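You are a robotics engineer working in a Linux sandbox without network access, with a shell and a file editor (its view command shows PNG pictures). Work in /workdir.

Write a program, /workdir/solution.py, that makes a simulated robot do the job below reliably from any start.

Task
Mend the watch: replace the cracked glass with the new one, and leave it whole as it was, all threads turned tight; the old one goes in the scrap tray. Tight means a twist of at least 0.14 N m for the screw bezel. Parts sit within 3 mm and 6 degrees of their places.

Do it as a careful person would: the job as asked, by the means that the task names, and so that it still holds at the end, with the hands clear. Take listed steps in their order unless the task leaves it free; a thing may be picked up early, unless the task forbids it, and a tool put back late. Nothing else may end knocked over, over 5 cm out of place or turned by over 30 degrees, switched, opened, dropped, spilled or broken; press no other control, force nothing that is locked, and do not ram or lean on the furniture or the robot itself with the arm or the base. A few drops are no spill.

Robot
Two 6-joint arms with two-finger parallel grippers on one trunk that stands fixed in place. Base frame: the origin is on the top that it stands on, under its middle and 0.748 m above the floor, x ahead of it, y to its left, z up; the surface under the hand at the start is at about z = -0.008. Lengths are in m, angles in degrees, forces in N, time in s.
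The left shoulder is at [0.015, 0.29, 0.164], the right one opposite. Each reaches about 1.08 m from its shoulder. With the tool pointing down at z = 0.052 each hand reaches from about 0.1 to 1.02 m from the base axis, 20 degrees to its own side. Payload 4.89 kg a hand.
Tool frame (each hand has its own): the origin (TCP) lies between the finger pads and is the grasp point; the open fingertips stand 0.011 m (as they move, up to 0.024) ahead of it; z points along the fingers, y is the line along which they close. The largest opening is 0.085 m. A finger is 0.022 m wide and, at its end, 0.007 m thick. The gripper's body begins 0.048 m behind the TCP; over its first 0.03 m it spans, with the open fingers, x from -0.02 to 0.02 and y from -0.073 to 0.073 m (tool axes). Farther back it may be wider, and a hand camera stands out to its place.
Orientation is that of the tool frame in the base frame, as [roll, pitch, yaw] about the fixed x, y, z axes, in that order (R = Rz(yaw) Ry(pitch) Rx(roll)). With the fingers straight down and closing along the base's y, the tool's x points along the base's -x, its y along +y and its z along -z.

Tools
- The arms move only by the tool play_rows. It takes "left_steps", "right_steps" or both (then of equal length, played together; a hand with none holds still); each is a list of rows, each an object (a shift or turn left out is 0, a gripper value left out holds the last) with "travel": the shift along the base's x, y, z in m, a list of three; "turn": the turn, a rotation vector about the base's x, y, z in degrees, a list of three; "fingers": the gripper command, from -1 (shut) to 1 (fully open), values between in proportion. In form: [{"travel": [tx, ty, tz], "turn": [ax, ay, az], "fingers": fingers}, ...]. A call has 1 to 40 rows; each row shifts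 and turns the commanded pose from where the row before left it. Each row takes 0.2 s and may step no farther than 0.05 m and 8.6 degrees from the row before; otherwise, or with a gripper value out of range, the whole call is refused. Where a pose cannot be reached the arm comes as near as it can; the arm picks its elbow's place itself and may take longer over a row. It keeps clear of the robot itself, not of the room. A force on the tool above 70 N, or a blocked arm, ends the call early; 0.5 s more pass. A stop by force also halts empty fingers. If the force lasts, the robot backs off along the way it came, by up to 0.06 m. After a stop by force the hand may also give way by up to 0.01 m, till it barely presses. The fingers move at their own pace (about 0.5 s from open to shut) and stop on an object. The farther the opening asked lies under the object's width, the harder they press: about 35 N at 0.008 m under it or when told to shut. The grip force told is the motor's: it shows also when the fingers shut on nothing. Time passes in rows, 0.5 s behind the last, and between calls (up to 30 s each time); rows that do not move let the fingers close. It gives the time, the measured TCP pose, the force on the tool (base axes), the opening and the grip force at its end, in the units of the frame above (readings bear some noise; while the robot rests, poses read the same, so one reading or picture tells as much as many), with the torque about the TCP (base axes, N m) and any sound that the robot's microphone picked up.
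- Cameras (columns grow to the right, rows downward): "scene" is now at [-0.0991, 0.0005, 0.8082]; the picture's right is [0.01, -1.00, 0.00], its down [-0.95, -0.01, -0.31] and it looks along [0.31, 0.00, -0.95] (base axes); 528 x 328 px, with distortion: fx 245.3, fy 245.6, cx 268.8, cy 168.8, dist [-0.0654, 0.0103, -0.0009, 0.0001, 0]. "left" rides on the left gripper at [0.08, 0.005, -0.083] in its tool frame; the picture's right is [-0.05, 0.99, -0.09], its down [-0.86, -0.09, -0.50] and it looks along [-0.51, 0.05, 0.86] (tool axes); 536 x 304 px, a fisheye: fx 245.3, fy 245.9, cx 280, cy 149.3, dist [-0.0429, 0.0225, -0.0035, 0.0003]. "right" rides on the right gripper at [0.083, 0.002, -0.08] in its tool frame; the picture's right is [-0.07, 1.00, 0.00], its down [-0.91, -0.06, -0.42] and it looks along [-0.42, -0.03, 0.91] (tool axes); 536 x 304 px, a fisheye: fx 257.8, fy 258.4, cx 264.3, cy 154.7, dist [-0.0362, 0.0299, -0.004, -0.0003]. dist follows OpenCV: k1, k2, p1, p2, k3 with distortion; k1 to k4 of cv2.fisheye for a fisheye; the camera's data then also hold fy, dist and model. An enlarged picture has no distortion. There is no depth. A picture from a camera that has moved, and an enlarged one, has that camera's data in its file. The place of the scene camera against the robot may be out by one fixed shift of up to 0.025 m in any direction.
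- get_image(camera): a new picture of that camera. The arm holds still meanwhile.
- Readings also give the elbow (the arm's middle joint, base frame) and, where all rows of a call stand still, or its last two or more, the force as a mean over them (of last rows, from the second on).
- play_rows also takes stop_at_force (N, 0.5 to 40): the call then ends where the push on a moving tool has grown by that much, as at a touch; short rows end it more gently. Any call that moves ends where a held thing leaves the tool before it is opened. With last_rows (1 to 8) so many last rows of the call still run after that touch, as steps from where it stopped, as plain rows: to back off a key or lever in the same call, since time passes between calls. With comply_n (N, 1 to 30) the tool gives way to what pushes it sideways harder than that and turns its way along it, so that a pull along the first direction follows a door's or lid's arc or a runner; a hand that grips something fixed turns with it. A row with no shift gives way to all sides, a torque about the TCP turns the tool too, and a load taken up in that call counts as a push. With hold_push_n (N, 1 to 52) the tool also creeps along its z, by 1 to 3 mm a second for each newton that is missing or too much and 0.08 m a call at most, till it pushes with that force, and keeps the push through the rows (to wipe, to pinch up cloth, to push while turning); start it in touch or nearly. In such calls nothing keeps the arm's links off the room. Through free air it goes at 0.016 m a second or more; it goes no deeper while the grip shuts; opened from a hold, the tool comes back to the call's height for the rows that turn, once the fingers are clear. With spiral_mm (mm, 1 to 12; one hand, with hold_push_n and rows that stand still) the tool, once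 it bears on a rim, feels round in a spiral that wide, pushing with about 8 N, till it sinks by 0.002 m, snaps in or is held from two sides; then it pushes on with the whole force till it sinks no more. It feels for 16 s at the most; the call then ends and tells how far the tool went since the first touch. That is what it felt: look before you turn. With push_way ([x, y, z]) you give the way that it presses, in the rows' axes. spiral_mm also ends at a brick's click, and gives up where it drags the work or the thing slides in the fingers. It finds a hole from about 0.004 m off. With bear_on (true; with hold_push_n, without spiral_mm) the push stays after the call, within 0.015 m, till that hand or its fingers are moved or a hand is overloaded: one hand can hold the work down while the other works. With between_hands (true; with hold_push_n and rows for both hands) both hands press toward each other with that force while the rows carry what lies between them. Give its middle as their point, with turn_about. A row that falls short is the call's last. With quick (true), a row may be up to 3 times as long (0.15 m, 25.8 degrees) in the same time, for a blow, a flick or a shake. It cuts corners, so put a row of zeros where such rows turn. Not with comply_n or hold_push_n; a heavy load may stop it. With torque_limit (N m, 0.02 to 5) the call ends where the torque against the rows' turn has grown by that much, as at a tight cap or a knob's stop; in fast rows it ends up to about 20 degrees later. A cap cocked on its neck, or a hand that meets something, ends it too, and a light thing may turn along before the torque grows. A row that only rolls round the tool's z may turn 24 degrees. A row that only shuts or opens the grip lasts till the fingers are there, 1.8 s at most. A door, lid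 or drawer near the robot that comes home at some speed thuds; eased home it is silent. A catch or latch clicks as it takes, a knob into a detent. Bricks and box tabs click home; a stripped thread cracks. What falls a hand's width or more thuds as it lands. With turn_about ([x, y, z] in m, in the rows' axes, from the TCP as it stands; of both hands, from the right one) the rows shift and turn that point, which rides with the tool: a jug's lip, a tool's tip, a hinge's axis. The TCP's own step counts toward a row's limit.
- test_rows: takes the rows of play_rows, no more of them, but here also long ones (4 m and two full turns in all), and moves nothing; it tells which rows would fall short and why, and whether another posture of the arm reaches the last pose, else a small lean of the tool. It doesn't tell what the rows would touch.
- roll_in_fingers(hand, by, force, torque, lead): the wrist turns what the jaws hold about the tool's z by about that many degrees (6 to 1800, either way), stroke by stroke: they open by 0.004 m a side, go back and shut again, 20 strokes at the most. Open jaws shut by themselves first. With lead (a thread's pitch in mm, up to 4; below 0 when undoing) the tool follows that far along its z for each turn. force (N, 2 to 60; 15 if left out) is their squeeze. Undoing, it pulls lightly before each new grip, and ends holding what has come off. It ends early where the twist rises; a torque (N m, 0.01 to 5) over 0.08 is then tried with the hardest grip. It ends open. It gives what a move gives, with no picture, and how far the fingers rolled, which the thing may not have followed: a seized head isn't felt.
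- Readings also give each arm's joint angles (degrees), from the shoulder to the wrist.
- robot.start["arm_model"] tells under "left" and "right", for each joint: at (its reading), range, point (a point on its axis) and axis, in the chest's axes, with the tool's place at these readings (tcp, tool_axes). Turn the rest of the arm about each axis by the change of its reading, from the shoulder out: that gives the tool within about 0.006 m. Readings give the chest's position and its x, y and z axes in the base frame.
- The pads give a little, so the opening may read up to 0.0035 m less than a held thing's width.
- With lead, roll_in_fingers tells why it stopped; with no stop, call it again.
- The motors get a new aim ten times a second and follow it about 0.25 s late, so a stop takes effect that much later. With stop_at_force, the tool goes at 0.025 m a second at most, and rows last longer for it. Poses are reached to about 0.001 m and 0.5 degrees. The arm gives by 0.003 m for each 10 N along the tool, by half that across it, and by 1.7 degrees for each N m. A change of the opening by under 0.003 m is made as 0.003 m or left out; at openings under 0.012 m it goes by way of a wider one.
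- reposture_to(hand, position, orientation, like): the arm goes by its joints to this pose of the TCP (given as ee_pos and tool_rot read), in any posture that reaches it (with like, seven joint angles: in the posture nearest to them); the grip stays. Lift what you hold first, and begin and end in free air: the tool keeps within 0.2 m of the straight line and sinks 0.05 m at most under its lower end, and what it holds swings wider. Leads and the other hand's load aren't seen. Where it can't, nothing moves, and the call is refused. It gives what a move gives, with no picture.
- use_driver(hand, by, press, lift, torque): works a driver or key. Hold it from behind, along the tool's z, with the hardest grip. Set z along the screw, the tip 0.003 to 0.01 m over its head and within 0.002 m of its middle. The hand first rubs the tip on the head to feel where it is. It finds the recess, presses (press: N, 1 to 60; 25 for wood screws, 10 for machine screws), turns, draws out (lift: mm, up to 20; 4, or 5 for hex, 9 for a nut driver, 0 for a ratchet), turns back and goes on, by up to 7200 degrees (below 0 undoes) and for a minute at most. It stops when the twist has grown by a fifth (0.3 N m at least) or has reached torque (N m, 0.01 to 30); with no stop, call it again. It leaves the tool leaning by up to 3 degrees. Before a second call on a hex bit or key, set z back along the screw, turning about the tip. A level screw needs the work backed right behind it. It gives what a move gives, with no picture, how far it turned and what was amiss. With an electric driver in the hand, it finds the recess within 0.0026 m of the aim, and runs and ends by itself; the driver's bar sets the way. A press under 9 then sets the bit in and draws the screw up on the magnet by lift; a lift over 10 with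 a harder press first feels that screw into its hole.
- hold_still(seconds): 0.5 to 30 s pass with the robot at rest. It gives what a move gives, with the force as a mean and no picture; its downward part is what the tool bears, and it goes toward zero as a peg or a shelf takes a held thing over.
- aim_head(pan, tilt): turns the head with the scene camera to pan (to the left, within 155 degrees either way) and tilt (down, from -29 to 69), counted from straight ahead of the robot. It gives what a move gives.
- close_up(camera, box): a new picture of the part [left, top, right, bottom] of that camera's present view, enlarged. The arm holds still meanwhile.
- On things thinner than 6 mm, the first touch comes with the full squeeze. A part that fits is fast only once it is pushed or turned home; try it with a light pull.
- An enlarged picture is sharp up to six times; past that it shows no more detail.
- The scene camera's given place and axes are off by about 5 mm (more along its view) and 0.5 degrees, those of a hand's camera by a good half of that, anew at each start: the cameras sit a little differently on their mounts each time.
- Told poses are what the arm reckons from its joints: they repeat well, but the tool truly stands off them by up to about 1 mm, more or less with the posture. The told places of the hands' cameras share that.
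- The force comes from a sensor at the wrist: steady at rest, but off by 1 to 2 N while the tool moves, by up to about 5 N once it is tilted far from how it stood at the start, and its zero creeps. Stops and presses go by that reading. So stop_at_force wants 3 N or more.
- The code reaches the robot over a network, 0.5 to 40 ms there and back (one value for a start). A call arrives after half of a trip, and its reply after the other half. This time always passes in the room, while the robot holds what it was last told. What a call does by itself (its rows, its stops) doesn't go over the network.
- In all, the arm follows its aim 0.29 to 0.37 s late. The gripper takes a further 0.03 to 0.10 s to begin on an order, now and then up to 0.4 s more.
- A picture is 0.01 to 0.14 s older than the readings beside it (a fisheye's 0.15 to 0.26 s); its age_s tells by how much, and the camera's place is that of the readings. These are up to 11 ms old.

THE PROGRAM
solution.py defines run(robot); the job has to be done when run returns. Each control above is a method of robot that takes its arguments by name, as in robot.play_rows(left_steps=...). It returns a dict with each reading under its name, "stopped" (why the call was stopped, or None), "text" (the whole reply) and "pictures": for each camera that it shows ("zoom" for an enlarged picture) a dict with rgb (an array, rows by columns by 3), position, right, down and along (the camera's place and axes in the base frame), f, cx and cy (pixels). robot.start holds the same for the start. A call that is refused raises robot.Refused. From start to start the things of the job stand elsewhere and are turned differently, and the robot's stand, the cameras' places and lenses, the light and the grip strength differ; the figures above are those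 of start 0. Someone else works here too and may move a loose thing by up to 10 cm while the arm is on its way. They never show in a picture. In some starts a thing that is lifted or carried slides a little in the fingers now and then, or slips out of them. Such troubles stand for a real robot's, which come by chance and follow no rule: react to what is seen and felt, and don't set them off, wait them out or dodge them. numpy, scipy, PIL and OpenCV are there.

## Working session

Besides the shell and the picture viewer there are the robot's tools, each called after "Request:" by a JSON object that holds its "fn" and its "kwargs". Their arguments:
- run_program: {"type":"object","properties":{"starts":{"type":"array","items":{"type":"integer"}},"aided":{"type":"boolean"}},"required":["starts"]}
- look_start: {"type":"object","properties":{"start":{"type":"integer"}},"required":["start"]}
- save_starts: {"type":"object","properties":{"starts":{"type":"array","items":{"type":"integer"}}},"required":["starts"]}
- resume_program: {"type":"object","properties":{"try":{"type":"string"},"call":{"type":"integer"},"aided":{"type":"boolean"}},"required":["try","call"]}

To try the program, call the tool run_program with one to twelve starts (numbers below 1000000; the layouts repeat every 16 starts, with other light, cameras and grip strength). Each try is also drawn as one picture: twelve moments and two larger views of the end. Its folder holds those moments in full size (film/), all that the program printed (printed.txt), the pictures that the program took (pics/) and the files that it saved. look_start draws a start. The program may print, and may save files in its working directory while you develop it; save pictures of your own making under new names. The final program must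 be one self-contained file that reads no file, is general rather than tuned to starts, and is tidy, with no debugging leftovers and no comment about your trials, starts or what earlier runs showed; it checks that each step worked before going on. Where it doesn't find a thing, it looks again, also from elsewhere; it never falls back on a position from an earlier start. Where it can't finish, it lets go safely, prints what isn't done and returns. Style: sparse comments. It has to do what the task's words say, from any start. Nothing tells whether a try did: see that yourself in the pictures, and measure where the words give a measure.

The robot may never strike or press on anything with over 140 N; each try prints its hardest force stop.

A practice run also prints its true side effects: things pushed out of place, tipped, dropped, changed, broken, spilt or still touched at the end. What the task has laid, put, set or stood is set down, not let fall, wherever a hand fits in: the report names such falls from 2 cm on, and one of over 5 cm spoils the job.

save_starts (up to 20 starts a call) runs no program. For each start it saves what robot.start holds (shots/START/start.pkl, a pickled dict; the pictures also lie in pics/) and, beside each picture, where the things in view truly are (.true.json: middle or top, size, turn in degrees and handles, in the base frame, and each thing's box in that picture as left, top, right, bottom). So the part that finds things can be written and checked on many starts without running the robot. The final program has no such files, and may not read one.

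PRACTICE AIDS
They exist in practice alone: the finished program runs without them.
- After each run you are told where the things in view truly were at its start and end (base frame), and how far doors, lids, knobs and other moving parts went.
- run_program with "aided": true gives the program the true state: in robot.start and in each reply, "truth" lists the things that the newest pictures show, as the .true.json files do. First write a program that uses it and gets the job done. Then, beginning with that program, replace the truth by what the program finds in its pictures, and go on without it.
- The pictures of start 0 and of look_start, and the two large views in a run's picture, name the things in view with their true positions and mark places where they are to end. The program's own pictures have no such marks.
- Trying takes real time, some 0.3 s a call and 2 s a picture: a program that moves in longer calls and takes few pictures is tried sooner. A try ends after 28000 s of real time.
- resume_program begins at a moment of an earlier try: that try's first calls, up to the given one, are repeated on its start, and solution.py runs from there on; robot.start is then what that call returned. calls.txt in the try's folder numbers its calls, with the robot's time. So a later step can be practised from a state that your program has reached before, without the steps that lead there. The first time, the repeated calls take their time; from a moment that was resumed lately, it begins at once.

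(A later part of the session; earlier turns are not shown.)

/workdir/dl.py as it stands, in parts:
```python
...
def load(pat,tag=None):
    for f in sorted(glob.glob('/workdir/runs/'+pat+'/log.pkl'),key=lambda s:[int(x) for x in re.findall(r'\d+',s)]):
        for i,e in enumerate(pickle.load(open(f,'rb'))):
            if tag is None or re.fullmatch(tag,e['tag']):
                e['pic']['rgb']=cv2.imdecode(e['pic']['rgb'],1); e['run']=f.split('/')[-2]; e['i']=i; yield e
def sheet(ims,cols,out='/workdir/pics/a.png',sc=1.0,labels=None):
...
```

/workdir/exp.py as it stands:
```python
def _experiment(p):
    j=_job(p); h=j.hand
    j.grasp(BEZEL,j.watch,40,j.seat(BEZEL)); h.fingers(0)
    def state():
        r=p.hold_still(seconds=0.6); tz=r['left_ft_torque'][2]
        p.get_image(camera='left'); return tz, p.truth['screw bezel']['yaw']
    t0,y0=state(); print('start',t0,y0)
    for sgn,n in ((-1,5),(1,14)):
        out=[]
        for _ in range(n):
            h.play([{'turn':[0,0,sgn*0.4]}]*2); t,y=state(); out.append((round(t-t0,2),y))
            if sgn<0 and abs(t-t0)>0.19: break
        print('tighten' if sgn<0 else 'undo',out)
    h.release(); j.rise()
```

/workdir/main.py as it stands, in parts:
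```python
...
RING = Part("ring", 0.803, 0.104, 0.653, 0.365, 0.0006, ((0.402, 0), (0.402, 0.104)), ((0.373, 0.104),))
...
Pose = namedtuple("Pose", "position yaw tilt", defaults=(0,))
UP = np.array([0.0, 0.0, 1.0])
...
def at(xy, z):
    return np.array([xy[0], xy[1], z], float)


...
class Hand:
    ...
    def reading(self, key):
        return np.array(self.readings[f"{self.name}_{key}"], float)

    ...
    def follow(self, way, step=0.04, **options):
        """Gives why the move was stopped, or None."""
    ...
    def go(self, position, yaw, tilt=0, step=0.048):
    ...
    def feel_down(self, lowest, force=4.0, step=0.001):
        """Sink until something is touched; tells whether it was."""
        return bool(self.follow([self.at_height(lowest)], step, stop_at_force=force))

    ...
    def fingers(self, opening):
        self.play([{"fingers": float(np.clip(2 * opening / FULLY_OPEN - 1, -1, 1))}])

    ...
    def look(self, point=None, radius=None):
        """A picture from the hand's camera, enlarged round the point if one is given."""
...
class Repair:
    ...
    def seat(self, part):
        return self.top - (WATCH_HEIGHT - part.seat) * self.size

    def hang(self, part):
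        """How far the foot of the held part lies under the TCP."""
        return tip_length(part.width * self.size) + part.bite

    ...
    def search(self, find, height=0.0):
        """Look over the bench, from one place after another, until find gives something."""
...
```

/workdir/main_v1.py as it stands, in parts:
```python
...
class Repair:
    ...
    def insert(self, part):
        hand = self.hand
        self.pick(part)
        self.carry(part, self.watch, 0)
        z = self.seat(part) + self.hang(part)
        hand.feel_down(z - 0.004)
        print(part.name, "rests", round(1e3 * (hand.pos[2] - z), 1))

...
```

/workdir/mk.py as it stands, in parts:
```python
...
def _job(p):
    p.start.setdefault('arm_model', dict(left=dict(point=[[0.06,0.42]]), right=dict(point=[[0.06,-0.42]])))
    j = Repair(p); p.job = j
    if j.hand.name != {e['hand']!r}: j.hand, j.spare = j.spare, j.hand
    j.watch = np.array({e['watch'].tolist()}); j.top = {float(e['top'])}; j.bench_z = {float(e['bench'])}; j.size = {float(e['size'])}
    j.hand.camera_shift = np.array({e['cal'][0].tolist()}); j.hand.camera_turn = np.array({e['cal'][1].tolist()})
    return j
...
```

```bash
cd /workdir && python - <<'EOF'
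import glob,re,collections
res=[]
for f in sorted(glob.glob('runs/0[45]*/trace.txt')):
    t=open(f).read()
    sh=[float(x) for x in re.findall(r'## shift (\S+)',t)]
    if not sh: continue
    n=0
    for i,s in enumerate(sh):
        if s>1.7: n+=1
        elif i+1<len(sh) and sh[i+1]<=1.7: break
    st=int(re.search(r'start(\d+)',f).group(1))
    res.append((st%16,f[5:8],st,n))
for k in range(16): print(k,[f'{r}/{s}:{n}' for l,r,s,n in res if l==k])
EOF
grep -A75 -m1 'lift_ring' runs/059_start2000/trace.txt | sed 's/set_aside.move.//' | cut -c1-190; tail -1 runs/059_start2000/trace.txt
```

```text
0 ['046/0:0', '050/208:5', '053/240:5', '055/256:0', '059/2000:25']
1 ['045/1:0', '046/1:0', '047/1:0', '050/209:6', '053/225:5', '055/257:1', '059/2001:7']
2 ['041/2:0', '045/2:0', '046/2:1', '048/2:3', '050/210:6', '059/2002:1']
3 ['045/3:5', '049/3:0', '050/211:4', '056/259:13', '057/259:1']
4 ['047/4:5', '048/4:24', '049/4:8', '050/212:4', '059/2004:6']
5 ['050/213:1', '055/261:0']
6 ['045/6:0', '048/6:2', '050/214:9', '053/1014:0', '053/230:1', '053/246:0', '055/262:0']
7 ['046/7:1', '050/215:4', '053/231:0']
8 ['041/8:0', '045/8:0', '047/8:0', '048/8:0', '049/8:0', '050/216:0', '053/232:0', '053/248:2']
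9 ['045/9:2', '049/9:0', '050/217:3']
10 ['041/10:0', '050/218:0', '055/266:0', '056/266:2', '057/266:1', '059/2010:0']
11 ['045/11:1', '046/11:5', '048/11:1', '050/219:0', '053/235:0', '053/251:0', '055/267:0']
12 ['041/12:0', '047/12:0']
13 ['045/13:1', '047/13:1', '053/237:4', '055/269:3', '057/269:6']
14 ['045/14:6', '049/14:4']
15 ['053/239:0', '055/271:0']
203 lift_ring/straddle play  t314 l [249.8, 179.7, 269.6] [-179.9, 0.2, 0.3] F [-0.7, 0.2, -0.5] Tz -0.01 op 58.8 0.1  
205 lift_ring/straddle/travel play  t316 l [96.3, 60.3, 79.9] [-179.8, 0.1, 0.3] F [0.3, 0.0, -0.2] Tz -0.01 op 58.8 0.0  
        > scrap tray [119, -200, 0] 0 -163.0
206 lift_ring/straddle/travel play  t317 l [96.5, 60.1, 68.8] [-180.0, 0.2, 0.3] F [-0.8, 0.5, 0.3] Tz 0.0 op 58.8 0.0  
207 lift_ring/straddle play {'stop_at_force': 4.0} t321 l [96.7, 59.3, 51.1] [-180.0, 0.2, 0.3] F [-1.5, 0.3, 0.4] Tz 0.01 op 58.8 0.1  
209 lift_ring close_up
210 lift_ring play  t324 l [96.7, 59.3, 51.1] [-180.0, 0.2, 0.3] F [-1.2, 0.4, 0.8] Tz -0.01 op 44.8 21.4  
211 lift_ring play  t325 l [96.4, 59.3, 52.3] [180.0, 0.2, 10.2] F [-0.5, 0.0, -0.5] Tz -0.01 op 44.8 21.7  
        > sealing ring [97, 59, 32] 0 -74.0
        > cracked glass [97, 59, 33] 0 -74.0
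212 lift_ring play  t326 l [96.5, 59.1, 57.8] [180.0, 0.2, 10.1] F [-0.8, 0.0, -1.2] Tz -0.02 op 44.8 22.0  
        > sealing ring [97, 59, 38] 0 -74.0
        > cracked glass [97, 59, 39] 0 -74.0
        > sealing ring [97, 59, 37] 0 -74.0
214 lift_ring close_up
    ## shift 5.1
215 lift_ring play {'stop_at_force': 4.0} t329 l [96.8, 59.3, 51.6] [180.0, 0.2, 10.1] F [-0.9, -0.4, -0.7] Tz 0.01 op 44.8 21.4  
        > sealing ring [97, 59, 31] 0 -74.0
        > cracked glass [97, 59, 33] 0 -74.0
216 lift_ring play  t330 l [96.8, 59.3, 51.6] [180.0, 0.2, 10.1] F [-1.0, 0.0, -0.3] Tz 0.01 op 56.7 0.0  
        > cracked glass [97, 59, 32] 0 -74.0
217 lift_ring/straddle play  t332 l [96.7, 59.4, 51.5] [180.0, 0.2, 10.1] F [-0.9, -0.3, -0.2] Tz 0.01 op 59.8 0.1  
219 lift_ring/straddle/travel play  t333 l [96.4, 59.3, 68.5] [180.0, 0.2, 10.1] F [-0.7, 0.9, 0.1] Tz -0.02 op 59.8 0.0  
220 lift_ring/straddle/travel play  t334 l [96.4, 58.4, 68.5] [180.0, 0.2, 0.2] F [-0.8, 0.4, -0.2] Tz -0.02 op 59.8 0.0  
221 lift_ring/straddle play {'stop_at_force': 4.0} t338 l [96.7, 58.5, 50.7] [-180.0, 0.2, 0.3] F [-0.8, 0.4, -0.1] Tz 0.0 op 59.5 0.0  
223 lift_ring close_up
224 lift_ring play  t340 l [96.7, 58.5, 50.7] [-180.0, 0.2, 0.3] F [-1.2, 0.4, -0.3] Tz -0.01 op 44.8 21.1  
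        > sealing ring [97, 58, 31] 0 -74.0
        > cracked glass [97, 58, 32] 0 -75.0
225 lift_ring play  t342 l [96.5, 58.7, 52.5] [179.9, 0.2, 10.1] F [-1.0, 0.1, -0.5] Tz -0.01 op 44.8 21.2  
        > sealing ring [97, 58, 32] 0 -64.0
        > cracked glass [97, 58, 33] 0 -65.0
226 lift_ring play  t343 l [96.6, 58.5, 57.6] [179.9, 0.2, 10.1] F [-0.8, 0.0, -1.1] Tz -0.03 op 44.8 21.9  
        > sealing ring [97, 58, 38] 0 -65.0
        > cracked glass [97, 58, 39] 0 -65.0
        > cracked glass [97, 58, 39] 1 -65.0
228 lift_ring close_up
    ## shift 5.0
229 lift_ring play {'stop_at_force': 4.0} t346 l [96.9, 58.5, 51.8] [179.9, 0.2, 10.1] F [-0.7, 0.0, -0.1] Tz 0.0 op 44.8 22.0  
        > sealing ring [97, 58, 32] 0 -65.0
        > cracked glass [97, 58, 33] 1 -65.0
230 lift_ring play  t347 l [96.9, 58.5, 51.8] [180.0, 0.2, 10.1] F [-1.0, -0.1, 0.1] Tz 0.0 op 56.7 0.1  
        > sealing ring [97, 58, 31] 0 -65.0
        > cracked glass [97, 58, 32] 0 -65.0
231 lift_ring/straddle play  t349 l [96.9, 58.5, 51.7] [180.0, 0.2, 10.1] F [-0.9, 0.2, 0.1] Tz 0.01 op 59.8 0.1  
233 lift_ring/straddle/travel play  t350 l [96.7, 58.7, 68.6] [179.9, 0.2, 10.1] F [-1.2, 0.5, -0.7] Tz -0.04 op 59.8 0.1  
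234 lift_ring/straddle/travel play  t351 l [96.9, 60.1, 68.7] [179.9, 0.2, 0.1] F [-1.0, 0.0, -1.1] Tz -0.02 op 59.8 0.0  
235 lift_ring/straddle play {'stop_at_force': 4.0} t355 l [96.4, 60.0, 50.5] [180.0, 0.2, 0.2] F [-0.8, 1.2, -0.4] Tz 0.0 op 59.5 0.1  
237 lift_ring close_up
238 lift_ring play  t357 l [96.5, 59.9, 50.6] [180.0, 0.2, 0.2] F [-0.7, 0.6, -0.6] Tz 0.0 op 44.8 21.6  
        > sealing ring [97, 60, 31] 0 -65.0
        > cracked glass [97, 60, 32] 0 -65.0
239 lift_ring play  t359 l [96.3, 59.9, 52.3] [179.9, 0.2, 10.1] F [-0.5, -0.3, -0.3] Tz -0.01 op 44.8 21.3  
        > sealing ring [97, 59, 32] 0 -55.0
        > cracked glass [97, 59, 33] 0 -55.0
240 lift_ring play  t360 l [96.5, 59.8, 57.9] [179.9, 0.2, 10.0] F [-0.6, -0.3, -0.5] Tz -0.01 op 44.8 21.5  
        > sealing ring [97, 59, 38] 0 -55.0
        > cracked glass [97, 59, 39] 0 -55.0
242 lift_ring close_up
    ## shift 5.0
243 lift_ring play {'stop_at_force': 4.0} t363 l [96.4, 59.9, 51.7] [179.8, 0.2, 10.0] F [-0.6, -1.5, -0.2] Tz 0.0 op 44.8 21.6  
        > sealing ring [97, 59, 32] 0 -55.0
        > cracked glass [97, 59, 33] 0 -55.0
244 lift_ring play  t364 l [96.4, 60.0, 51.6] [179.8, 0.2, 10.0] F [-0.8, 0.4, -0.4] Tz 0.0 op 56.7 0.0  
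        > sealing ring [96, 59, 31] 0 -53.0
        > cracked glass [96, 59, 32] 0 -53.0
245 lift_ring/straddle play  t366 l [96.4, 60.0, 51.6] [179.8, 0.2, 10.0] F [-0.5, 0.7, -0.6] Tz 0.0 op 59.8 0.0  
247 lift_ring/straddle/travel play  t367 l [96.4, 60.1, 68.8] [179.8, 0.2, 10.0] F [-0.6, 0.7, -1.1] Tz -0.01 op 59.8 0.1  
248 lift_ring/straddle/travel play  t368 l [96.1, 59.0, 68.5] [-180.0, 0.2, 0.1] F [-0.5, -0.2, -0.4] Tz -0.02 op 59.8 0.2  
249 lift_ring/straddle play {'stop_at_force': 4.0} t372 l [96.5, 59.0, 51.2] [-180.0, 0.2, 0.0] F [-0.9, 0.3, 0.2] Tz 0.0 op 59.8 0.0  
251 lift_ring close_up
252 lift_ring play  t374 l [96.5, 59.1, 51.3] [-180.0, 0.2, 0.0] F [-0.4, 0.2, 0.1] Tz -0.01 op 44.4 21.8  
253 lift_ring play  t376 l [96.6, 59.0, 51.9] [-180.0, 0.2, 10.2] F [-0.4, -0.4, -0.3] Tz -0.02 op 44.4 21.4  
        > cracked glass [96, 59, 33] 0 -43.0
254 lift_ring play  t377 l [96.6, 58.9, 57.6] [-180.0, 0.2, 10.2] F [-0.8, 0.3, -1.4] Tz -0.01 op 44.4 22.4  
        > sealing ring [96, 58, 37] 0 -43.0
watch [0.0965006  0.05944031] top 0.04028540340383777 bench -0.00851459659616223 size 0.05593321243679998
```

```bash
cd /workdir && ls -t *.py | tr '\n' ' '; echo; grep -l -i "cling\|lift_ring" runs/0[0-4]*/solution.py | sed 's/.solution.py//; s/runs.//' | tr '\n' ' ' | cut -c1-1500; echo; python - <<'EOF'
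import glob,re,collections
# every try: z of the grip relative to top, y offset, force change, outcome
rows=[]
for f in sorted(glob.glob('runs/0[45]*/trace.txt')):
    L=open(f).read().split('\n')
    m=re.search(r'watch \[\s*(\S+)\s+(\S+)\s*\] top (\S+) bench (\S+) size (\S+)',L[-2])
    if not m or m.group(5)=='None': continue
    wx,wy,top,bench,size=map(float,m.groups())
    for i,l in enumerate(L):
        if re.search(r'lift_ring close_up',l) and i>0 and any('straddle play {' in x for x in L[i-3:i]):
            j=i+1
            while 'lift_ring play' not in L[j]: j+=1
            g=re.search(r'\[([^\]]*)\] \[([^\]]*)\] F \[([^\]]*)\] Tz (\S+) op (\S+) (\S+)',L[j])
            p=eval(g.group(1)); k=j
            while k<len(L) and '## shift' not in L[k]: k+=1
            if k==len(L): continue
            s=float(L[k].split()[-1])
            rows.append((f[5:8]+f[14:-10],p[0]-1e3*wx,p[1]-1e3*wy,p[2]-1e3*top,float(g.group(5))-803*size,float(g.group(6)),size*1e3,s<=1.7))
import numpy as np
A=np.array([r[1:] for r in rows],float); print(len(A),A[:,-1].mean())
for c,n in enumerate(['dx','dy','z','dop','gripF','size']):
    q=np.quantile(A[:,c],[0,.2,.4,.6,.8,1]); print(n,[(round(q[i],1),round(A[(A[:,c]>=q[i])&(A[:,c]<=q[i+1]),-1].mean(),2)) for i in range(5)],round(q[5],1))
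EOF
```

```text
solution.py final_v5.py t21.py main_v5.py main.py t20.py exp_drop.py exp_slip.py exp_knock.py e1.py main_v4.py exp.py devtail.py exp_w.py build.py t19.py t18.py t17.py t16.py t15.py main_v3.py t14.py mk.py t13.py main_v2.py t12.py fall.py t11.py t10.py t9.py t8.py ed.py exp_lib.py t5.py t7.py t6.py dl.py main_v1.py t4.py t2.py t3.py t1.py v0.py room.py reachplot.py lib0.py mont.py 
031_start11 031_start2 031_start4 031_start7 032_start7 033_start2 034_start2 035_start0 035_start1 035_start10 035_start12 035_start13 035_start14 035_start15 035_start3 035_start5 035_start6 035_start8 035_start9 036_start6 037_start6 038_start3 039_start3 040_start3 041_start10 041_start11 041_start12 041_start13 041_start14 041_start15 041_start2 041_start3 041_start5 041_start8 042_start5 043_start5 044_start5 045_start1 045_start11 045_start13 045_start14 045_start2 045_start3 045_start6 045_start7 045_start8 045_start9 046_start0 046_start1 046_start11 046_start2 046_start7 046_start8 047_start1 047_start11 047_start12 047_start13 047_start4 047_start8 048_start11 048_start2 048_start4 048_start6 048_start8 048_start9 049_start14 049_start3 049_start4 049_start6 049_start8 049_start9 

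277 0.3140794223826715
dx [(np.float64(-1.0), np.float64(0.39)), (np.float64(-0.2), np.float64(0.32)), (np.float64(-0.0), np.float64(0.29)), (np.float64(0.1), np.float64(0.26)), (np.float64(0.3), np.float64(0.3))] 0.9
dy [(np.float64(-1.6), np.float64(0.34)), (np.float64(-0.6), np.float64(0.27)), (np.float64(-0.2), np.float64(0.33)), (np.float64(0.2), np.float64(0.35)), (np.float64(0.5), np.float64(0.29))] 1.5
z [(np.float64(8.4), np.float64(0.24)), (np.float64(9.1), np.float64(0.35)), (np.float64(9.9), np.float64(0.35)), (np.float64(10.5), np.float64(0.26)), (np.float64(10.9), np.float64(0.37))] 11.5
dop [(np.float64(-1.5), np.float64(0.41)), (np.float64(-0.6), np.float64(0.2)), (np.float64(-0.4), np.float64(0.4)), (np.float64(-0.2), np.float64(0.29)), (np.float64(0.1), np.float64(0.25))] 0.4
gripF [(np.float64(15.5), np.float64(0.4)), (np.float64(17.8), np.float64(0.35)), (np.float64(19.6), np.float64(0.33)), (np.float64(21.5), np.float64(0.17)), (np.float64(23.6), np.float64(0.29))] 33.5
size [(np.float64(53.9), np.float64(0.46)), (np.float64(55.2), np.float64(0.19)), (np.float64(55.9), np.float64(0.23)), (np.float64(57.6), np.float64(0.34)), (np.float64(60.4), np.float64(0.15))] 61.2
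```

```bash
cd /workdir && cat exp_lib.py; echo ------; cat mk.py; echo -----; for r in 031_start7 032_start7 033_start2 034_start2 036_start6 038_start3 039_start3 040_start3 042_start5 043_start5 044_start5; do echo "== $r: $(grep -h '^RING' runs/$r/solution.py | cut -c1-70)"; sed -n '/^def _experiment/,$p' runs/$r/solution.py | grep -i -c ring; head -c 300 runs/$r/printed.txt; done
```

```text
def _kit(p):
    j = _job(p); h = j.hand; w = RING.width * j.size; gw = GLASS.width*j.size
    z = j.seat(RING) + j.hang(RING) + 0.0005
    c = at(j.watch, z); h.go(c, step=0.002); h.fingers(w+0.0073)
    def T(n): return np.array([round(1e3*x) for x in p.truth[n]['foot_top_z']])
    h.look(c, 0.04)
    G0, R0 = T('cracked glass'), T('sealing ring')
    def rel(): return int((p.truth['cracked glass']['yaw']-p.truth['sealing ring']['yaw']+180)%360-180)
    def state():
        h.go(c + 0.005*UP, step=0.002)
        G, R = T('cracked glass')-G0, T('sealing ring')-R0
        return ('n' if R[0] < 2 else 'T' if G[0] > 1 else 'o' if G[1] > 1 else 'F')
    def grip(): h.go(c, step=0.002); h.fingers(w-0.006)
    def rel_at(dz, dx=0): h.go(c+[dx/1e3,0,dz/1e3], step=0.002); h.fingers(w+0.0073); h.go(c, step=0.002)
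    def turn(d): return {'turn':[0,0,float(d)]}
    def none(): rel_at(1); grip()
    def drop(): rel_at(5); grip()
    def dropoff(): rel_at(9, 2); grip()
    def nudge(): rel_at(1); h.sway([(0,5.6,0),(0,-5.6,0),(0,0,0)]); grip()
    def hardnudge(): rel_at(1); h.sway([(0,9,0),(0,-9,0),(0,0,0)]); grip()
    def roll(): rel_at(1); h.sway([(-8, 0, 0), (-8, 6.5, 0), (8, 6.5, 0), (8, 0, 0), (0, 0, 0)]); grip()
    def presstop():
        rel_at(1); h.to_height(z+0.025); h.fingers(0.02); h.feel_down(z); h.press(25); h.to_height(z+0.025); h.fingers(w+0.0073); h.go(c+0.015*UP); grip()
    def gripglass():
        rel_at(1); h.go(c+0.0062*UP, step=0.002); h.fingers(gw-0.006); h.go(c+0.008*UP, step=0.002); h.fingers(w+0.0073); grip()
    def qtwist(): h.go(c+0.0017*UP, step=0.002); h.play([turn(20),{},turn(-20),{}]*4, quick=True)
    def shake(): h.go(c+0.008*UP, step=0.002); h.play([{'travel':[0,0,0.04]},{'travel':[0,0,-0.04]}]*5, quick=True)
    def grind():
        for d in ((4,0),(0,4),(-4,0),(0,-4)):
            o = c+np.array([*d,1.5])/1e3
            h.follow([(o,0),(o,20),(c+0.0015*UP,20),(c+0.0015*UP,0)], 0.002)
    def presstwist(): h.follow([(c-0.008*UP,0),(c-0.008*UP,15),(c+0.0015*UP,15),(c+0.0015*UP,0)], 0.002)
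    return locals()
------
"""python mk.py RUN  -> solution.py = main + devtail + job state of RUN + exp.py"""
import sys,pickle,numpy as np
L=pickle.load(open(f'/workdir/runs/{sys.argv[1]}/log.pkl','rb')); e=L[-1]
head=f'''

def _job(p):
    p.start.setdefault('arm_model', dict(left=dict(point=[[0.06,0.42]]), right=dict(point=[[0.06,-0.42]])))
    j = Repair(p); p.job = j
    if j.hand.name != {e['hand']!r}: j.hand, j.spare = j.spare, j.hand
    j.watch = np.array({e['watch'].tolist()}); j.top = {float(e['top'])}; j.bench_z = {float(e['bench'])}; j.size = {float(e['size'])}
    j.hand.camera_shift = np.array({e['cal'][0].tolist()}); j.hand.camera_turn = np.array({e['cal'][1].tolist()})
    return j
'''
open('/workdir/solution.py','w').write(open('/workdir/main.py').read()+open('/workdir/devtail.py').read()+head+open('/workdir/exp.py').read())
-----
== 031_start7: RING = Part("ring", 0.803, 0.104, 0.653, ((0.402, 0.0), (0.402, 0.104)
0
shift 1.4
shift 0.9
new glass rests 0.7
ring rests 0.8
bezel rests 4.3
lid rests 1.5
lid top 0.0012000000000000066
== 032_start7: RING = Part("ring", 0.803, 0.104, 0.653, ((0.402, 0.0), (0.402, 0.104)
0
top 0.0011000000000000038
10 [191.  139.9  65.4] [-0.2  0.3 11.4] ["left joints allow a turn about the tool's z of: [30.0, -310.0]"] [0.027, 0.042]
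still [190.9 139.8  64.2] [-1.6  1.6 13.6] [] [0.027, 0.042]
20 [191.  140.6  63.7] [-4.2  3.8 19.3] ["left joints allow a turn about the tool's z of: [== 033_start2: RING = Part("ring", 0.803, 0.104, 0.653, ((0.402, 0.0), (0.402, 0.104)
0
0 0 [0.3 0.1 0.8] [ 0.5 -0.2  0.7] [0.033, 0.044] 0
0 0.7 [ 0.5 -0.1  0.9] [0.1 0.6 0.6] [0.033, 0.044] 0
0 1.4 [ 1.  -0.   3.3] [0.7 0.6 0.2] [0.035, 0.047] 2
0 2.1 [ 2.2 -0.   2.4] [0.6 0.1 1.4] [0.033, 0.048] 5
0 3 [ 2.6 -0.2  2.8] [0.4 0.4 0.8] [0.033, 0.049] 6
0 -0.7 [-0.1  0.1  2.3] [0.6 0.7 0== 034_start2: RING = Part("ring", 0.803, 0.104, 0.653, ((0.402, 0.0), (0.402, 0.104)
0
release (1, 0) ([0.035, 0.048], 2) ([0.033, 0.044], 0) [0.  0.5 1.3] [0.3 0.  0.7] 2.9 
release (-2, 0) ([0.036, 0.049], 3) ([0.033, 0.044], 0) [0.4 0.7 0.7] [0.3 0.  0.6] 3.1 
release (0, 1.2) ([0.033, 0.045], 0) ([0.033, 0.044], 0) [-0.7  0.   1. ] [0.7 0.1 0.7] 3.0 
release (0, -2.2) ([0.037, 0.0== 036_start6: RING = Part("ring", 0.803, 0.104, 0.653, ((0.402, 0.0), (0.402, 0.104)
0
truth['screw bezel']['yaw'], r and txt(r))
                                                                                                                                  ~~~~~~~^^^^^^^^^^^^^^^
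KeyError: 'screw bezel'

== 038_start3: RING = Part("ring", 0.803, 0.104, 0.653, ((0.402, 0.0), (0.402, 0.104)
0
pristine T 0
none T0 T0 T0 F0
roll T0 T0 T0 T-1
drop T0 T0 F1 T0
dropoff T0 T0 T-1 T0
nudge F0 T0 T0 T0
presstop T0 o0 F5 F3
gripglass F2 F2 T1 T0
qtwist T0 T0 T0 T0
shake T0 T0 T0 T0
grind T0 T0 T0 T0
presstwist T0 T0 T0 T0
hardnudge T0 T0 T0 T0
== 039_start3: RING = Part("ring", 0.803, 0.104, 0.653, ((0.402, 0.0), (0.402, 0.104)
2
bite 3.5 n0/39.1/3 n0/39.1/79 n0/38.7/68 n0/38.7/56 n2/32.5/45 n0/38.4/35 n0/31.9/24
bite 2 T1/44.3/0 T0/43.7/79 T0/44.3/68 T0/43.7/57 T0/44.3/46 T0/43.7/35 T0/44.3/24
bite 0 F0/44.3/0 T0/43.7/78 o0/44.3/68 F0/43.7/57 o0/44.3/46 T0/44.0/36 T0/44.3/26
dx F0/44.3/2 F0/44.3/2 T0/44.3/3 F0/44.3/3 F0/44.== 040_start3: RING = Part("ring", 0.803, 0.104, 0.653, ((0.402, 0.0), (0.402, 0.104)
1
T 0 [ 0.7  0.1 -0.3] [-0.3 -0.1 -0.3]
F 0 [-0.  -0.8  0. ] [-0.5  0.2  0. ]
F -1 [-0.1 -0.8 -0.4] [-1.2  0.  -0.2]
F -1 [-0.1 -0.8  0.2] [-0.5 -0.2 -0.4]
T 0 [ 0.2  0.3 -0.1] [-0.1  0.2 -0.3]
T 0 [-0.1  0.4  0.3] [-0.3  0.3  0. ]
F 0 [-0.  -0.1 -0.4] [-0.4 -0.7 -0.4]
T 0 [-0.3  0.1  0.5] [ 0.1  0.3 == 042_start5: RING = Part("ring", 0.803, 0.104, 0.653, 0.365, ((0.402, 0.0), (0.402,
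1
ere) / step, np.abs([180, tilt, yaw] - angles).sum() / swing)) + 1
                                                            ~~~~~~~~~~~~~~~~~^~~~~~~~
TypeError: unsupported operand type(s) for -: 'NoneType' and 'int'

== 043_start5: RING = Part("ring", 0.803, 0.104, 0.653, 0.365, ((0.402, 0.0), (0.402,
0
[0.054 0.216]
(0, 0)
..oooooooooooo..
...ooooooooooo..
...ooooooooooo..
....oooooooooo..
....ooooooooooo.
(90, 0)
..oooooooooooo..
...ooooooooooo..
...ooooooooooo..
....oooooooooo..
....ooo..oooooo.
(270, 0)
..ooooooooooo...
...oooooooooo...
...oooooooooo...
....ooooooooo...
....ooo..ooooo..
(270, 3== 044_start5: RING = Part("ring", 0.803, 0.104, 0.653, 0.365, ((0.402, 0.0), (0.402,
2
slipped
new glass 35 -45 [0.19557538 0.03143251] [0.195, 0.03, -0.001] 0
new glass 25 -40 [0.18964933 0.04325513] [0.192, 0.042, -0.001] 180
slipped
bezel 35 -45 [0.1953417  0.03151268] [0.196, 0.031, -0.002] 0
bezel 25 -40 [0.19534796 0.00387419] [0.194, 0.003, -0.002] 180
lid 35 -45 [ 0.19596238 -
```

```bash
cd /workdir && for r in 039_start3 040_start3; do echo "== $r"; sed -n '/^def _experiment/,$p' runs/$r/solution.py | cut -c1-200 | head -40; head -c 1500 runs/$r/printed.txt; done; python - <<'EOF'
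import sys; sys.path.insert(0,'/workdir')
from dl import *
es=[e for e in load('059_start2000','.*lift_ring:zoom')]
print(len(es)); print(es[1]['truth']['cracked glass'],es[1]['truth']['sealing ring'])
es=[es[0],es[1],es[-1]]
sheet([e['pic']['rgb'].copy() for e in es],3,sc=0.95,labels=[e['n'] for e in es])
EOF
```

```text
== 039_start3
def _experiment(p):
    K = _kit(p); h=K['h']; c=K['c']; w=K['w']; T=K['T']
    def trial(bite, yaw=0, dx=0, dy=0, sq=0.006):
        o = c + np.array([dx,dy,bite])/1e3
        h.go(o, yaw, step=0.003); h.fingers(w-sq); op=h.opening
        h.go(o+0.005*UP, step=0.002)
        G, R = T('cracked glass')-K['G0'], T('sealing ring')-K['R0']
        s = ('n' if R[0] < 2 else 'T' if G[0] > 1 else 'o' if G[1] > 1 else 'F')+'%d/%.1f/%d'%(K['rel'](), op*1e3, (p.truth['sealing ring']['yaw']-yaw)%90)
        h.go(o+0.001*UP, step=0.002); h.fingers(w+0.0073)
        return s
    for b in (3.5, 2, 0): print('bite', b, *[trial(b, 11*k) for k in range(7)])
    print('dx', *[trial(1, 0, dx=d) for d in (6,-6,9,-9,6,-6)])
    print('dy', *[trial(1, 0, dy=d) for d in (1,-1,2,-2,3,-3)])
bite 3.5 n0/39.1/3 n0/39.1/79 n0/38.7/68 n0/38.7/56 n2/32.5/45 n0/38.4/35 n0/31.9/24
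bite 2 T1/44.3/0 T0/43.7/79 T0/44.3/68 T0/43.7/57 T0/44.3/46 T0/43.7/35 T0/44.3/24
bite 0 F0/44.3/0 T0/43.7/78 o0/44.3/68 F0/43.7/57 o0/44.3/46 T0/44.0/36 T0/44.3/26
dx F0/44.3/2 F0/44.3/2 T0/44.3/3 F0/44.3/3 F0/44.3/3 T0/44.3/4
dy T0/44.3/3 T-1/44.3/3 T0/44.3/2 T0/44.3/3 T0/44.3/3 T0/44.3/2
== 040_start3
def _experiment(p):
    K = _kit(p); h=K['h']; c=K['c']; w=K['w']; T=K['T']; rng=np.random.default_rng(0)
    def trial(bite=0, yaw=0, dx=0, dy=0, rise=False, twist=0):
        o = c + np.array([dx,dy,bite])/1e3
        h.go(o, yaw, step=0.004); e=(h.pos-c)*1e3
        if rise:
            f = 2*(w-0.006)/FULLY_OPEN-1
            h.play([{'travel':[0,0,0.0004]}]+[{'travel':[0,0,0.0004],'fingers':f}]*6); h.aim = h.aim+0.0028*UP
        else: h.fingers(w-0.006)
        F = h.reading('force')
        h.go(o+0.006*UP, step=0.003)
        G, R = T('cracked glass')-K['G0'], T('sealing ring')-K['R0']
        s = ('n' if R[0] < 2 else 'T' if G[0] > 1 else 'o' if G[1] > 1 else 'F')
        note(s, K['rel'](), e.round(1), F)
        h.go(o+0.001*UP, yaw + twist*(s=='F' and abs(K['rel']())<4), step=0.003); h.fingers(w+0.0073)
        return s+str(K['rel']())
    print('ctr', *[trial(dy=rng.uniform(-.7,.7)) for k in range(14)])
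    print('dx', *[trial(dx=6*(-1)**k, dy=rng.uniform(-.7,.7)) for k in range(14)])
    print('rise', *[trial(-1, dy=rng.uniform(-.7,.7), rise=True) for k in range(14)])
    print('tw', *[trial(dx=6*(-1)**k, dy=rng.uniform(-.7,.7), twist=7) for k in range(10)])
    print('dy', *[trial(dy=d) for d in (1,-1,2,-2,3,-3,1,-1,2,-2)])
T 0 [ 0.7  0.1 -0.3] [-0.3 -0.1 -0.3]
F 0 [-0.  -0.8  0. ] [-0.5  0.2  0. ]
F -1 [-0.1 -0.8 -0.4] [-1.2  0.  -0.2]
F -1 [-0.1 -0.8  0.2] [-0.5 -0.2 -0.4]
T 0 [ 0.2  0.3 -0.1] [-0.1  0.2 -0.3]
T 0 [-0.1  0.4  0.3] [-0.3  0.3  0. ]
F 0 [-0.  -0.1 -0.4] [-0.4 -0.7 -0.4]
T 0 [-0.3  0.1  0.5] [ 0.1  0.3 -0.1]
T -1 [0.6 0.1 0. ] [-0.4  0.8  0. ]
T 0 [ 0.6  0.1 -0.3] [ 0.3 -0.2  0.1]
T 0 [ 0.1  0.2 -0.1] [-0.1  0.1  0. ]
F 0 [-0.3 -0.9  0.2] [ 0.4 -0.2  0.2]
T 0 [ 0.2 -0.   0. ] [-0.3 -0.3 -0.6]
F 0 [-0.2 -0.9  0. ] [-0.2  0.6 -0.3]
ctr T0 F-1 F-1 F-1 T0 T0 F0 T-1 T0 T0 T1 F1 T0 F0
T 0 [ 6.2  0.2 -0.1] [-1.1  0.2 -0.2]
T 0 [-6.  -0.5 -0.1] [-0.1  0.4 -0.7]
T 0 [6.5 0.3 0. ] [-0.3 -0.2  0.2]
T 0 [-6.2  0.4  0.3] [ 0.2  0.2 -0.1]
F 0 [ 6.4 -0.4  0.5] [-0.2  0.2  0. ]
T 0 [-5.4 -0.2  0.2] [0.  0.4 0.2]
F 0 [ 6.6 -0.8  0.1] [-0.7  0.3 -0.7]
T 0 [-6.  -0.1 -0.5] [-0.6  0.3  0. ]
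F 0 [6.1 0.4 0.4] [-0.2  0.3 -0.5]
T 0 [-5.7  0.4 -0.2] [ 0.4  0.2 -0.8]
F 0 [ 6.  -0.1 -0.5] [-0.9  0.  -0.7]
T 0 [-5.5 -0.1 -1. ] [ 0.  -0.2  0.2]
T 0 [ 6.1  0.4 -0.2] [-0.3  0.2  0.9]
T 1 [-6.   0.8 -0.8] [ 0.   0.2 -0.2]
dx T0 T0 T0 T0 F0 T0 F0 T0 F0 T0 F0 T1 T0 T0
F 0 [-0.  -0.  -1.3] [-0.7  0.1 -0.8]
F 0 [-0.  -0.  -1.8] [-1.   0.  -0.8]
T 0 [ 0.1 -0.1 -1.3] [-0.6  0.5 -0.5]
T 0 [-0.3 -0.  -1. ] [-0.5  0.3 -0.4]
F 0 [-0.1 -0.4 -1.3] [-0.1  0.2 -0.4]
T 0 [ 0.7 -0.5 -1.6] [-1.1 -0.1 -0.2]
T 1 [-0.  -0.2 -1. ] [-0.6  0.  -0.6]
T 0 [ 0.4  0.6 -1.4] [-1.  -0.5 -0.8]
T 0 [ 0.3  0.6 -1.2] [ 0.   0.1 -0.3]
F 0 [-0.53
{'name': 'cracked glass', 'centre': [0.097, 0.059, 0.039], 'size': [0.044, 0.044, 0.011], 'yaw': -74.0, 'tilt': 0, 'foot_top_z': [0.033, 0.044]} {'name': 'sealing ring', 'centre': [0.097, 0.059, 0.037], 'size': [0.045, 0.045, 0.006], 'yaw': -74.0, 'tilt': 0, 'foot_top_z': [0.035, 0.04]}
```

View /workdir/pics/a.png

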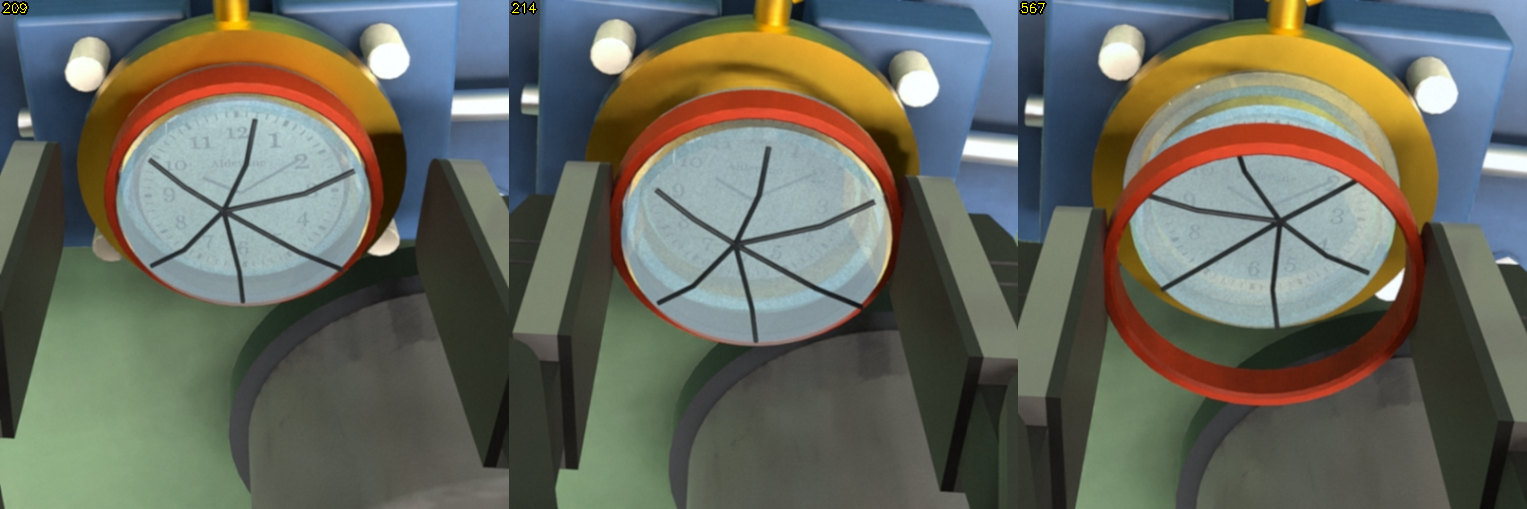

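```bash
cd /workdir && cat > exp.py <<'EOF'
def _experiment(p):
    j=_job(p); h=j.hand; w=RING.width*j.size; rng=np.random.default_rng(0)
    c=at(j.watch,j.seat(RING)+j.hang(RING)); h.look(c,0.04)
    def T(n): return np.array([round(1e3*x) for x in p.truth[n]['foot_top_z']])
    G0,R0=T('cracked glass'),T('sealing ring')
    def trial(path,step=0.002):
        o=c+[0,rng.uniform(-1,1)/1e3,0]
        h.go(o,0,step=0.002); h.fingers(w-0.006)
        h.follow([Pose(c+np.array(d[:3])/1e3,d[3] if len(d)>3 else 0) for d in path],step)
        h.go(c+0.007*UP,0,step=0.002)
        G,R=T('cracked glass')-G0,T('sealing ring')-R0
        h.feel_down(c[2]+0.0005); h.fingers(w+0.01)
        G2,R2=T('cracked glass')-G0,T('sealing ring')-R0
        return '%d%d/%d'%(G[0],G[1],R[0])+('!' if max(G2.max(),R2.max())>1 else '')
    def zig(a,rise): return [(0,a*(-1)**k,rise*(k+1)) for k in range(int(7/rise))]
    def orb(a,rise): return [(a*np.cos(t),a*np.sin(t),rise*t/6.283) for t in np.arange(0,7/rise*6.283,6.283/6)]
    for name,path in dict(plain=[(0,0,1)],z1=zig(1,.7),z2=zig(2,.7),z3=zig(3,1),o1=orb(1,1.5),o2=orb(2,1.5)).items():
        print(name,*[trial(path) for _ in range(6)])
EOF
python mk.py 059_start2000
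```

```text
(no output)
```

Request:
{"fn": "resume_program", "kwargs": {"try": "059_start2000", "call": 207, "aided": true}}

```text
start 2000: the program ran to its end; ended at 783 s after 226 calls; force stops 0; side effects: none; picture: runs/060_start2000/film.png
truly, at the start (base frame, m): new glass middle [0.167, 0.01, -0.003], turned -59.0 degrees; watch lid middle [0.097, 0.059, 0.033], turned -84.0 degrees; cracked glass middle [0.097, 0.059, 0.032], turned -84.0 degrees; scrap tray top [0.119, -0.2, -0.005], turned -163.0 degrees; leaflet middle [0.437, -0.044, 0.126], turned -95.0 degrees
truly, at the end (base frame, m): new glass middle [0.167, 0.01, -0.003], turned -59.0 degrees; sealing ring middle [0.096, 0.059, 0.031], turned -79.0 degrees; screw bezel middle [0.231, -0.04, -0.004], turned 10.0 degrees; watch lid middle [0.222, 0.072, -0.001], turned -84.0 degrees; cracked glass middle [0.096, 0.059, 0.032], turned -84.0 degrees; scrap tray top [0.119, -0.2, -0.005], turned -163.0 degrees; scrap tray middle [0.119, -0.2, 0.0], turned -163.0 degrees; leaflet middle [0.437, -0.044, 0.126], turned -95.0 degrees; white frame middle [0.3, -0.97, 0.012], turned -84.0 degrees; lens rest middle [0.408, -0.959, 0.002], turned -84.0 degrees; frame rest middle [0.298, -0.971, -0.001], turned -84.0 degrees
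plain 76/6 76/7 76/6 37/7 76/6 76/6
z1 00/7 00/7 27/7 00/7 76/6 76/6
z2 76/7 76/7 87/7 00/7 17/7 87/7
z3 76/7 87/7 16/6 66/6 76/6 76/6
o1 76/6 66/6 00/6 00/7 00/6 00/6
o2 00/7 00/7 00/7 00/7 00/7 00/7
END [(86, -43), (1, -9), (167, -44), (126, -41)] 260
```

```bash
cd /workdir && cat > exp.py <<'EOF'
def _experiment(p):
    j=_job(p); h=j.hand; w=RING.width*j.size; rng=np.random.default_rng(1)
    c=at(j.watch,j.seat(RING)+j.hang(RING)); h.look(c,0.04)
    def T(n): return np.array([round(1e3*x) for x in p.truth[n]['foot_top_z']])
    G0,R0=T('cracked glass'),T('sealing ring')
    def trial(path,step=0.003):
        o=c+[0,rng.uniform(-1,1)/1e3,0]; e=c+[*rng.uniform(-.5,.5,2)/1e3,0]
        h.go(o,0,step=0.002); h.fingers(w-0.006)
        h.follow([Pose(e+np.array(d[:3])/1e3,0) for d in path],step)
        F=np.linalg.norm(h.reading('force')[:2])
        h.go(c+0.007*UP,0,step=0.002)
        G,R=T('cracked glass')-G0,T('sealing ring')-R0
        h.feel_down(c[2]+0.0005); h.fingers(w+0.01)
        G2,R2=T('cracked glass')-G0,T('sealing ring')-R0
        return '%d%d/%d%d:%.0f'%(G[0],G[1],R[0],R[1],F)+('!' if max(G2.max(),R2.max())>1 else '')
    def orb(a,rise,n=6): return [(a*np.cos(t),a*np.sin(t),rise*t/6.283) for t in np.arange(0,6/rise*6.283,6.283/n)]
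    for a,rise in ((1.5,1.5),(2,1.5),(2,3),(2.5,1.5)):
        print(a,rise,*[trial(orb(a,rise)) for _ in range(8)])
    h.go(c,0); h.fingers(w-0.006)
    for d in orb(2,1.5)[:12]:
        h.follow([Pose(c+np.array(d)/1e3,0)]); print(round(float(np.linalg.norm(h.reading('force')[:2]))),end=' ')
    h.go(c,0); h.fingers(w+0.01)
EOF
python mk.py 059_start2000; for s in 059_start2004 059_start2001 057_start269 056_start259; do grep -m1 'lift_ring/straddle play {' runs/$s/trace.txt | cut -c1-60; done
```

```text
202 set_aside/move/lift_ring/straddle play {'stop_at_force':
202 set_aside/move/lift_ring/straddle play {'stop_at_force':
202 set_aside/move/lift_ring/straddle play {'stop_at_force':
202 set_aside/move/lift_ring/straddle play {'stop_at_force':
```

Request:
{"fn": "resume_program", "kwargs": {"try": "059_start2000", "call": 207, "aided": true}}

```text
start 2000: the program ran to its end; ended at 695 s after 212 calls; force stops 0; side effects: none; picture: runs/061_start2000/film.png
truly, at the start (base frame, m): new glass middle [0.167, 0.01, -0.003], turned -59.0 degrees; watch lid middle [0.097, 0.059, 0.033], turned -84.0 degrees; cracked glass middle [0.097, 0.059, 0.032], turned -84.0 degrees; scrap tray top [0.119, -0.2, -0.005], turned -163.0 degrees; leaflet middle [0.437, -0.044, 0.126], turned -95.0 degrees
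truly, at the end (base frame, m): new glass middle [0.167, 0.01, -0.003], turned -59.0 degrees; sealing ring middle [0.097, 0.059, 0.031], turned -79.0 degrees; screw bezel middle [0.231, -0.04, -0.004], turned 10.0 degrees; watch lid middle [0.222, 0.072, -0.001], turned -84.0 degrees; cracked glass middle [0.097, 0.059, 0.032], turned -79.0 degrees; scrap tray top [0.119, -0.2, -0.005], turned -163.0 degrees; scrap tray middle [0.119, -0.2, 0.0], turned -163.0 degrees; leaflet middle [0.437, -0.044, 0.126], turned -95.0 degrees; white frame middle [0.3, -0.97, 0.012], turned -84.0 degrees; lens rest middle [0.408, -0.959, 0.002], turned -84.0 degrees; frame rest middle [0.298, -0.971, -0.001], turned -84.0 degrees
1.5 1.5 76/66:1 87/77:1 76/66:0 76/66:1 77/77:1 65/66:2 76/66:1 76/66:1
2 1.5 66/66:1 77/77:1 76/66:0 00/66:0 56/66:1 66/66:2 76/66:1 87/77:1
2 3 76/66:1 66/66:1 76/66:1 76/66:1 27/66:6 76/66:1 66/66:2 66/66:1
2.5 1.5 77/77:1 18/77:1 78/78:1 77/77:1 76/66:1 77/77:2 76/66:1 77/77:1
5 8 3 2 5 5 5 5 3 2 6 4 END [(86, -43), (1, -9), (167, -44), (126, -41)] 260
```

```bash
cd /workdir && cat > exp_head.py <<'EOF'
def _experiment(p):
    j=_job(p); h=j.hand; w=RING.width*j.size; rng=np.random.default_rng(1)
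    c=at(j.watch,j.seat(RING)+j.hang(RING)); h.look(c,0.04)
    def T(n): return np.array([round(1e3*x) for x in p.truth[n]['foot_top_z']])
    G0,R0=T('cracked glass'),T('sealing ring')
    def trial(path,step=0.002):
        o=c+[0,rng.uniform(-1,1)/1e3,0]; e=c+[*rng.uniform(-.4,.4,2)/1e3,0]
        h.go(o,0,step=0.002); h.fingers(w-0.006)
        h.follow([Pose(e+np.array(d[:3])/1e3,d[3] if len(d)>3 else 0) for d in path],step)
        G1=T('cracked glass')-G0
        h.go(e+0.008*UP,h.yaw,step=0.002)
        G,R=T('cracked glass')-G0,T('sealing ring')-R0
        h.feel_down(c[2]+0.0005); h.fingers(w+0.01)
        G2,R2=T('cracked glass')-G0,T('sealing ring')-R0
        return '%d%d>%d%d'%(*G1,*G)+('n' if R[0]<6 else '')+('!' if max(G2.max(),R2.max())>1 else '')
    def spiral(a,revs,z0,z1,n=12,a1=0):
        return [(0,0,z0)]+[((a+(a1-a)*u)*np.cos(6.283*revs*u),(a+(a1-a)*u)*np.sin(6.283*revs*u),z0+(z1-z0)*u) for u in np.linspace(0,1,revs*n+1)]
EOF
cp exp_head.py exp.py; cat >> exp.py <<'EOF'
    for k in ((2.5,3,2,2),(2.5,3,1,6),(2.5,6,2,4),(2.5,3,5,7),(2,5,0,7,12,2)):
        print(k,*[trial(spiral(*k)) for _ in range(8)])
EOF
python mk.py 059_start2000
```

```text
(no output)
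```

Request:
{"fn": "resume_program", "kwargs": {"try": "059_start2000", "call": 207, "aided": true}}

```text
start 2000: the program ran to its end; ended at 1061 s after 268 calls; force stops 0; side effects: none; picture: runs/062_start2000/film.png
truly, at the start (base frame, m): new glass middle [0.167, 0.01, -0.003], turned -59.0 degrees; watch lid middle [0.097, 0.059, 0.033], turned -84.0 degrees; cracked glass middle [0.097, 0.059, 0.032], turned -84.0 degrees; scrap tray top [0.119, -0.2, -0.005], turned -163.0 degrees; leaflet middle [0.437, -0.044, 0.126], turned -95.0 degrees
truly, at the end (base frame, m): new glass middle [0.167, 0.01, -0.003], turned -59.0 degrees; sealing ring middle [0.097, 0.059, 0.031], turned -80.0 degrees; screw bezel middle [0.231, -0.04, -0.004], turned 10.0 degrees; watch lid middle [0.222, 0.072, -0.001], turned -84.0 degrees; cracked glass middle [0.097, 0.059, 0.032], turned -84.0 degrees; scrap tray top [0.119, -0.2, -0.005], turned -163.0 degrees; scrap tray middle [0.119, -0.2, 0.0], turned -163.0 degrees; leaflet middle [0.437, -0.044, 0.126], turned -95.0 degrees; white frame middle [0.3, -0.97, 0.012], turned -84.0 degrees; lens rest middle [0.408, -0.959, 0.002], turned -84.0 degrees; frame rest middle [0.298, -0.971, -0.001], turned -84.0 degrees
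(2.5, 3, 2, 2) 21>87 21>87 21>98 32>98 21>87 21>87 21>87 01>57
(2.5, 3, 1, 6) 54>87 66>88 54>87 65>87 66>87 66>87 00>00 00>00
(2.5, 6, 2, 4) 00>00 00>00 00>00 00>00 00>00 00>00 00>00 00>00
(2.5, 3, 5, 7) 00>00 00>00 00>00 00>00 00>00 00>00 00>00 00>00
(2, 5, 0, 7, 12, 2) 00>00 00>00 00>00 00>00 01>00 00>00 00>00 01>00
END [(86, -43), (1, -9), (167, -44), (126, -41)] 260
```

```bash
cd /workdir && sed -i 's/h.go(e+0.008\*UP,h.yaw,step=0.002)/h.go(e+0.009*UP,h.yaw,step=0.002)/' exp_head.py; cp exp_head.py exp.py; cat >> exp.py <<'EOF'
    print('plain',*[trial([(0,0,1)]) for _ in range(6)])
    for k in ((2.5,7,1,7),(2.5,6,3,7),(2.5,6,2,4)):
        print(k,*[trial(spiral(*k)) for _ in range(7)])
    print('two',*[trial(spiral(2,4,1,6,12,2)+spiral(2,2,6,7)[2:]) for _ in range(7)])
EOF
python mk.py 059_start2004
```

```text
(no output)
```

Request:
{"fn": "resume_program", "kwargs": {"try": "059_start2004", "call": 202, "aided": true}}

```text
start 2004: the program ran to its end; ended at 1032 s after 243 calls; force stops 0; side effects: none; picture: runs/063_start2004/film.png
truly, at the start (base frame, m): new glass middle [0.21, 0.168, -0.001], turned -158.0 degrees; sealing ring middle [0.191, 0.055, 0.035], turned -95.0 degrees; watch lid middle [0.191, 0.055, 0.038], turned -95.0 degrees; cracked glass middle [0.191, 0.055, 0.037], turned -95.0 degrees; scrap tray top [0.167, -0.139, -0.003], turned 146.0 degrees; leaflet middle [0.452, -0.083, 0.136], turned -81.0 degrees
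truly, at the end (base frame, m): new glass middle [0.21, 0.168, -0.001], turned -158.0 degrees; sealing ring middle [0.191, 0.054, 0.035], turned -100.0 degrees; screw bezel middle [0.11, 0.16, -0.002], turned 5.0 degrees; watch lid middle [0.262, -0.064, 0.0], turned -96.0 degrees; cracked glass middle [0.191, 0.054, 0.037], turned -100.0 degrees; scrap tray top [0.167, -0.139, -0.003], turned 146.0 degrees; scrap tray middle [0.167, -0.139, 0.002], turned 146.0 degrees; leaflet middle [0.452, -0.083, 0.136], turned -81.0 degrees; lens rest middle [0.297, -1.005, 0.002], turned -95.0 degrees; white frame middle [0.19, -0.995, 0.013], turned -95.0 degrees
plain 10>109 00>79 10>68 10>98 00>98 10>98
(2.5, 7, 1, 7) 77>98 76>98 87>109 76>98 76>98 00>00 76>98
(2.5, 6, 3, 7) -18>010 87>109 00>00 -17>09 66>99 00>00 00>00
(2.5, 6, 2, 4) 54>109 43>98 43>98 43>88 00>00 43>98 43>98
two 76>98 00>00 00>00 07>18 00>00 00>00 66>88
END [(115, -46), (1, -10), (133, -47), (138, -45)] 194
```

```bash
cd /workdir && python mk.py 056_start259
```

```text
(no output)
```

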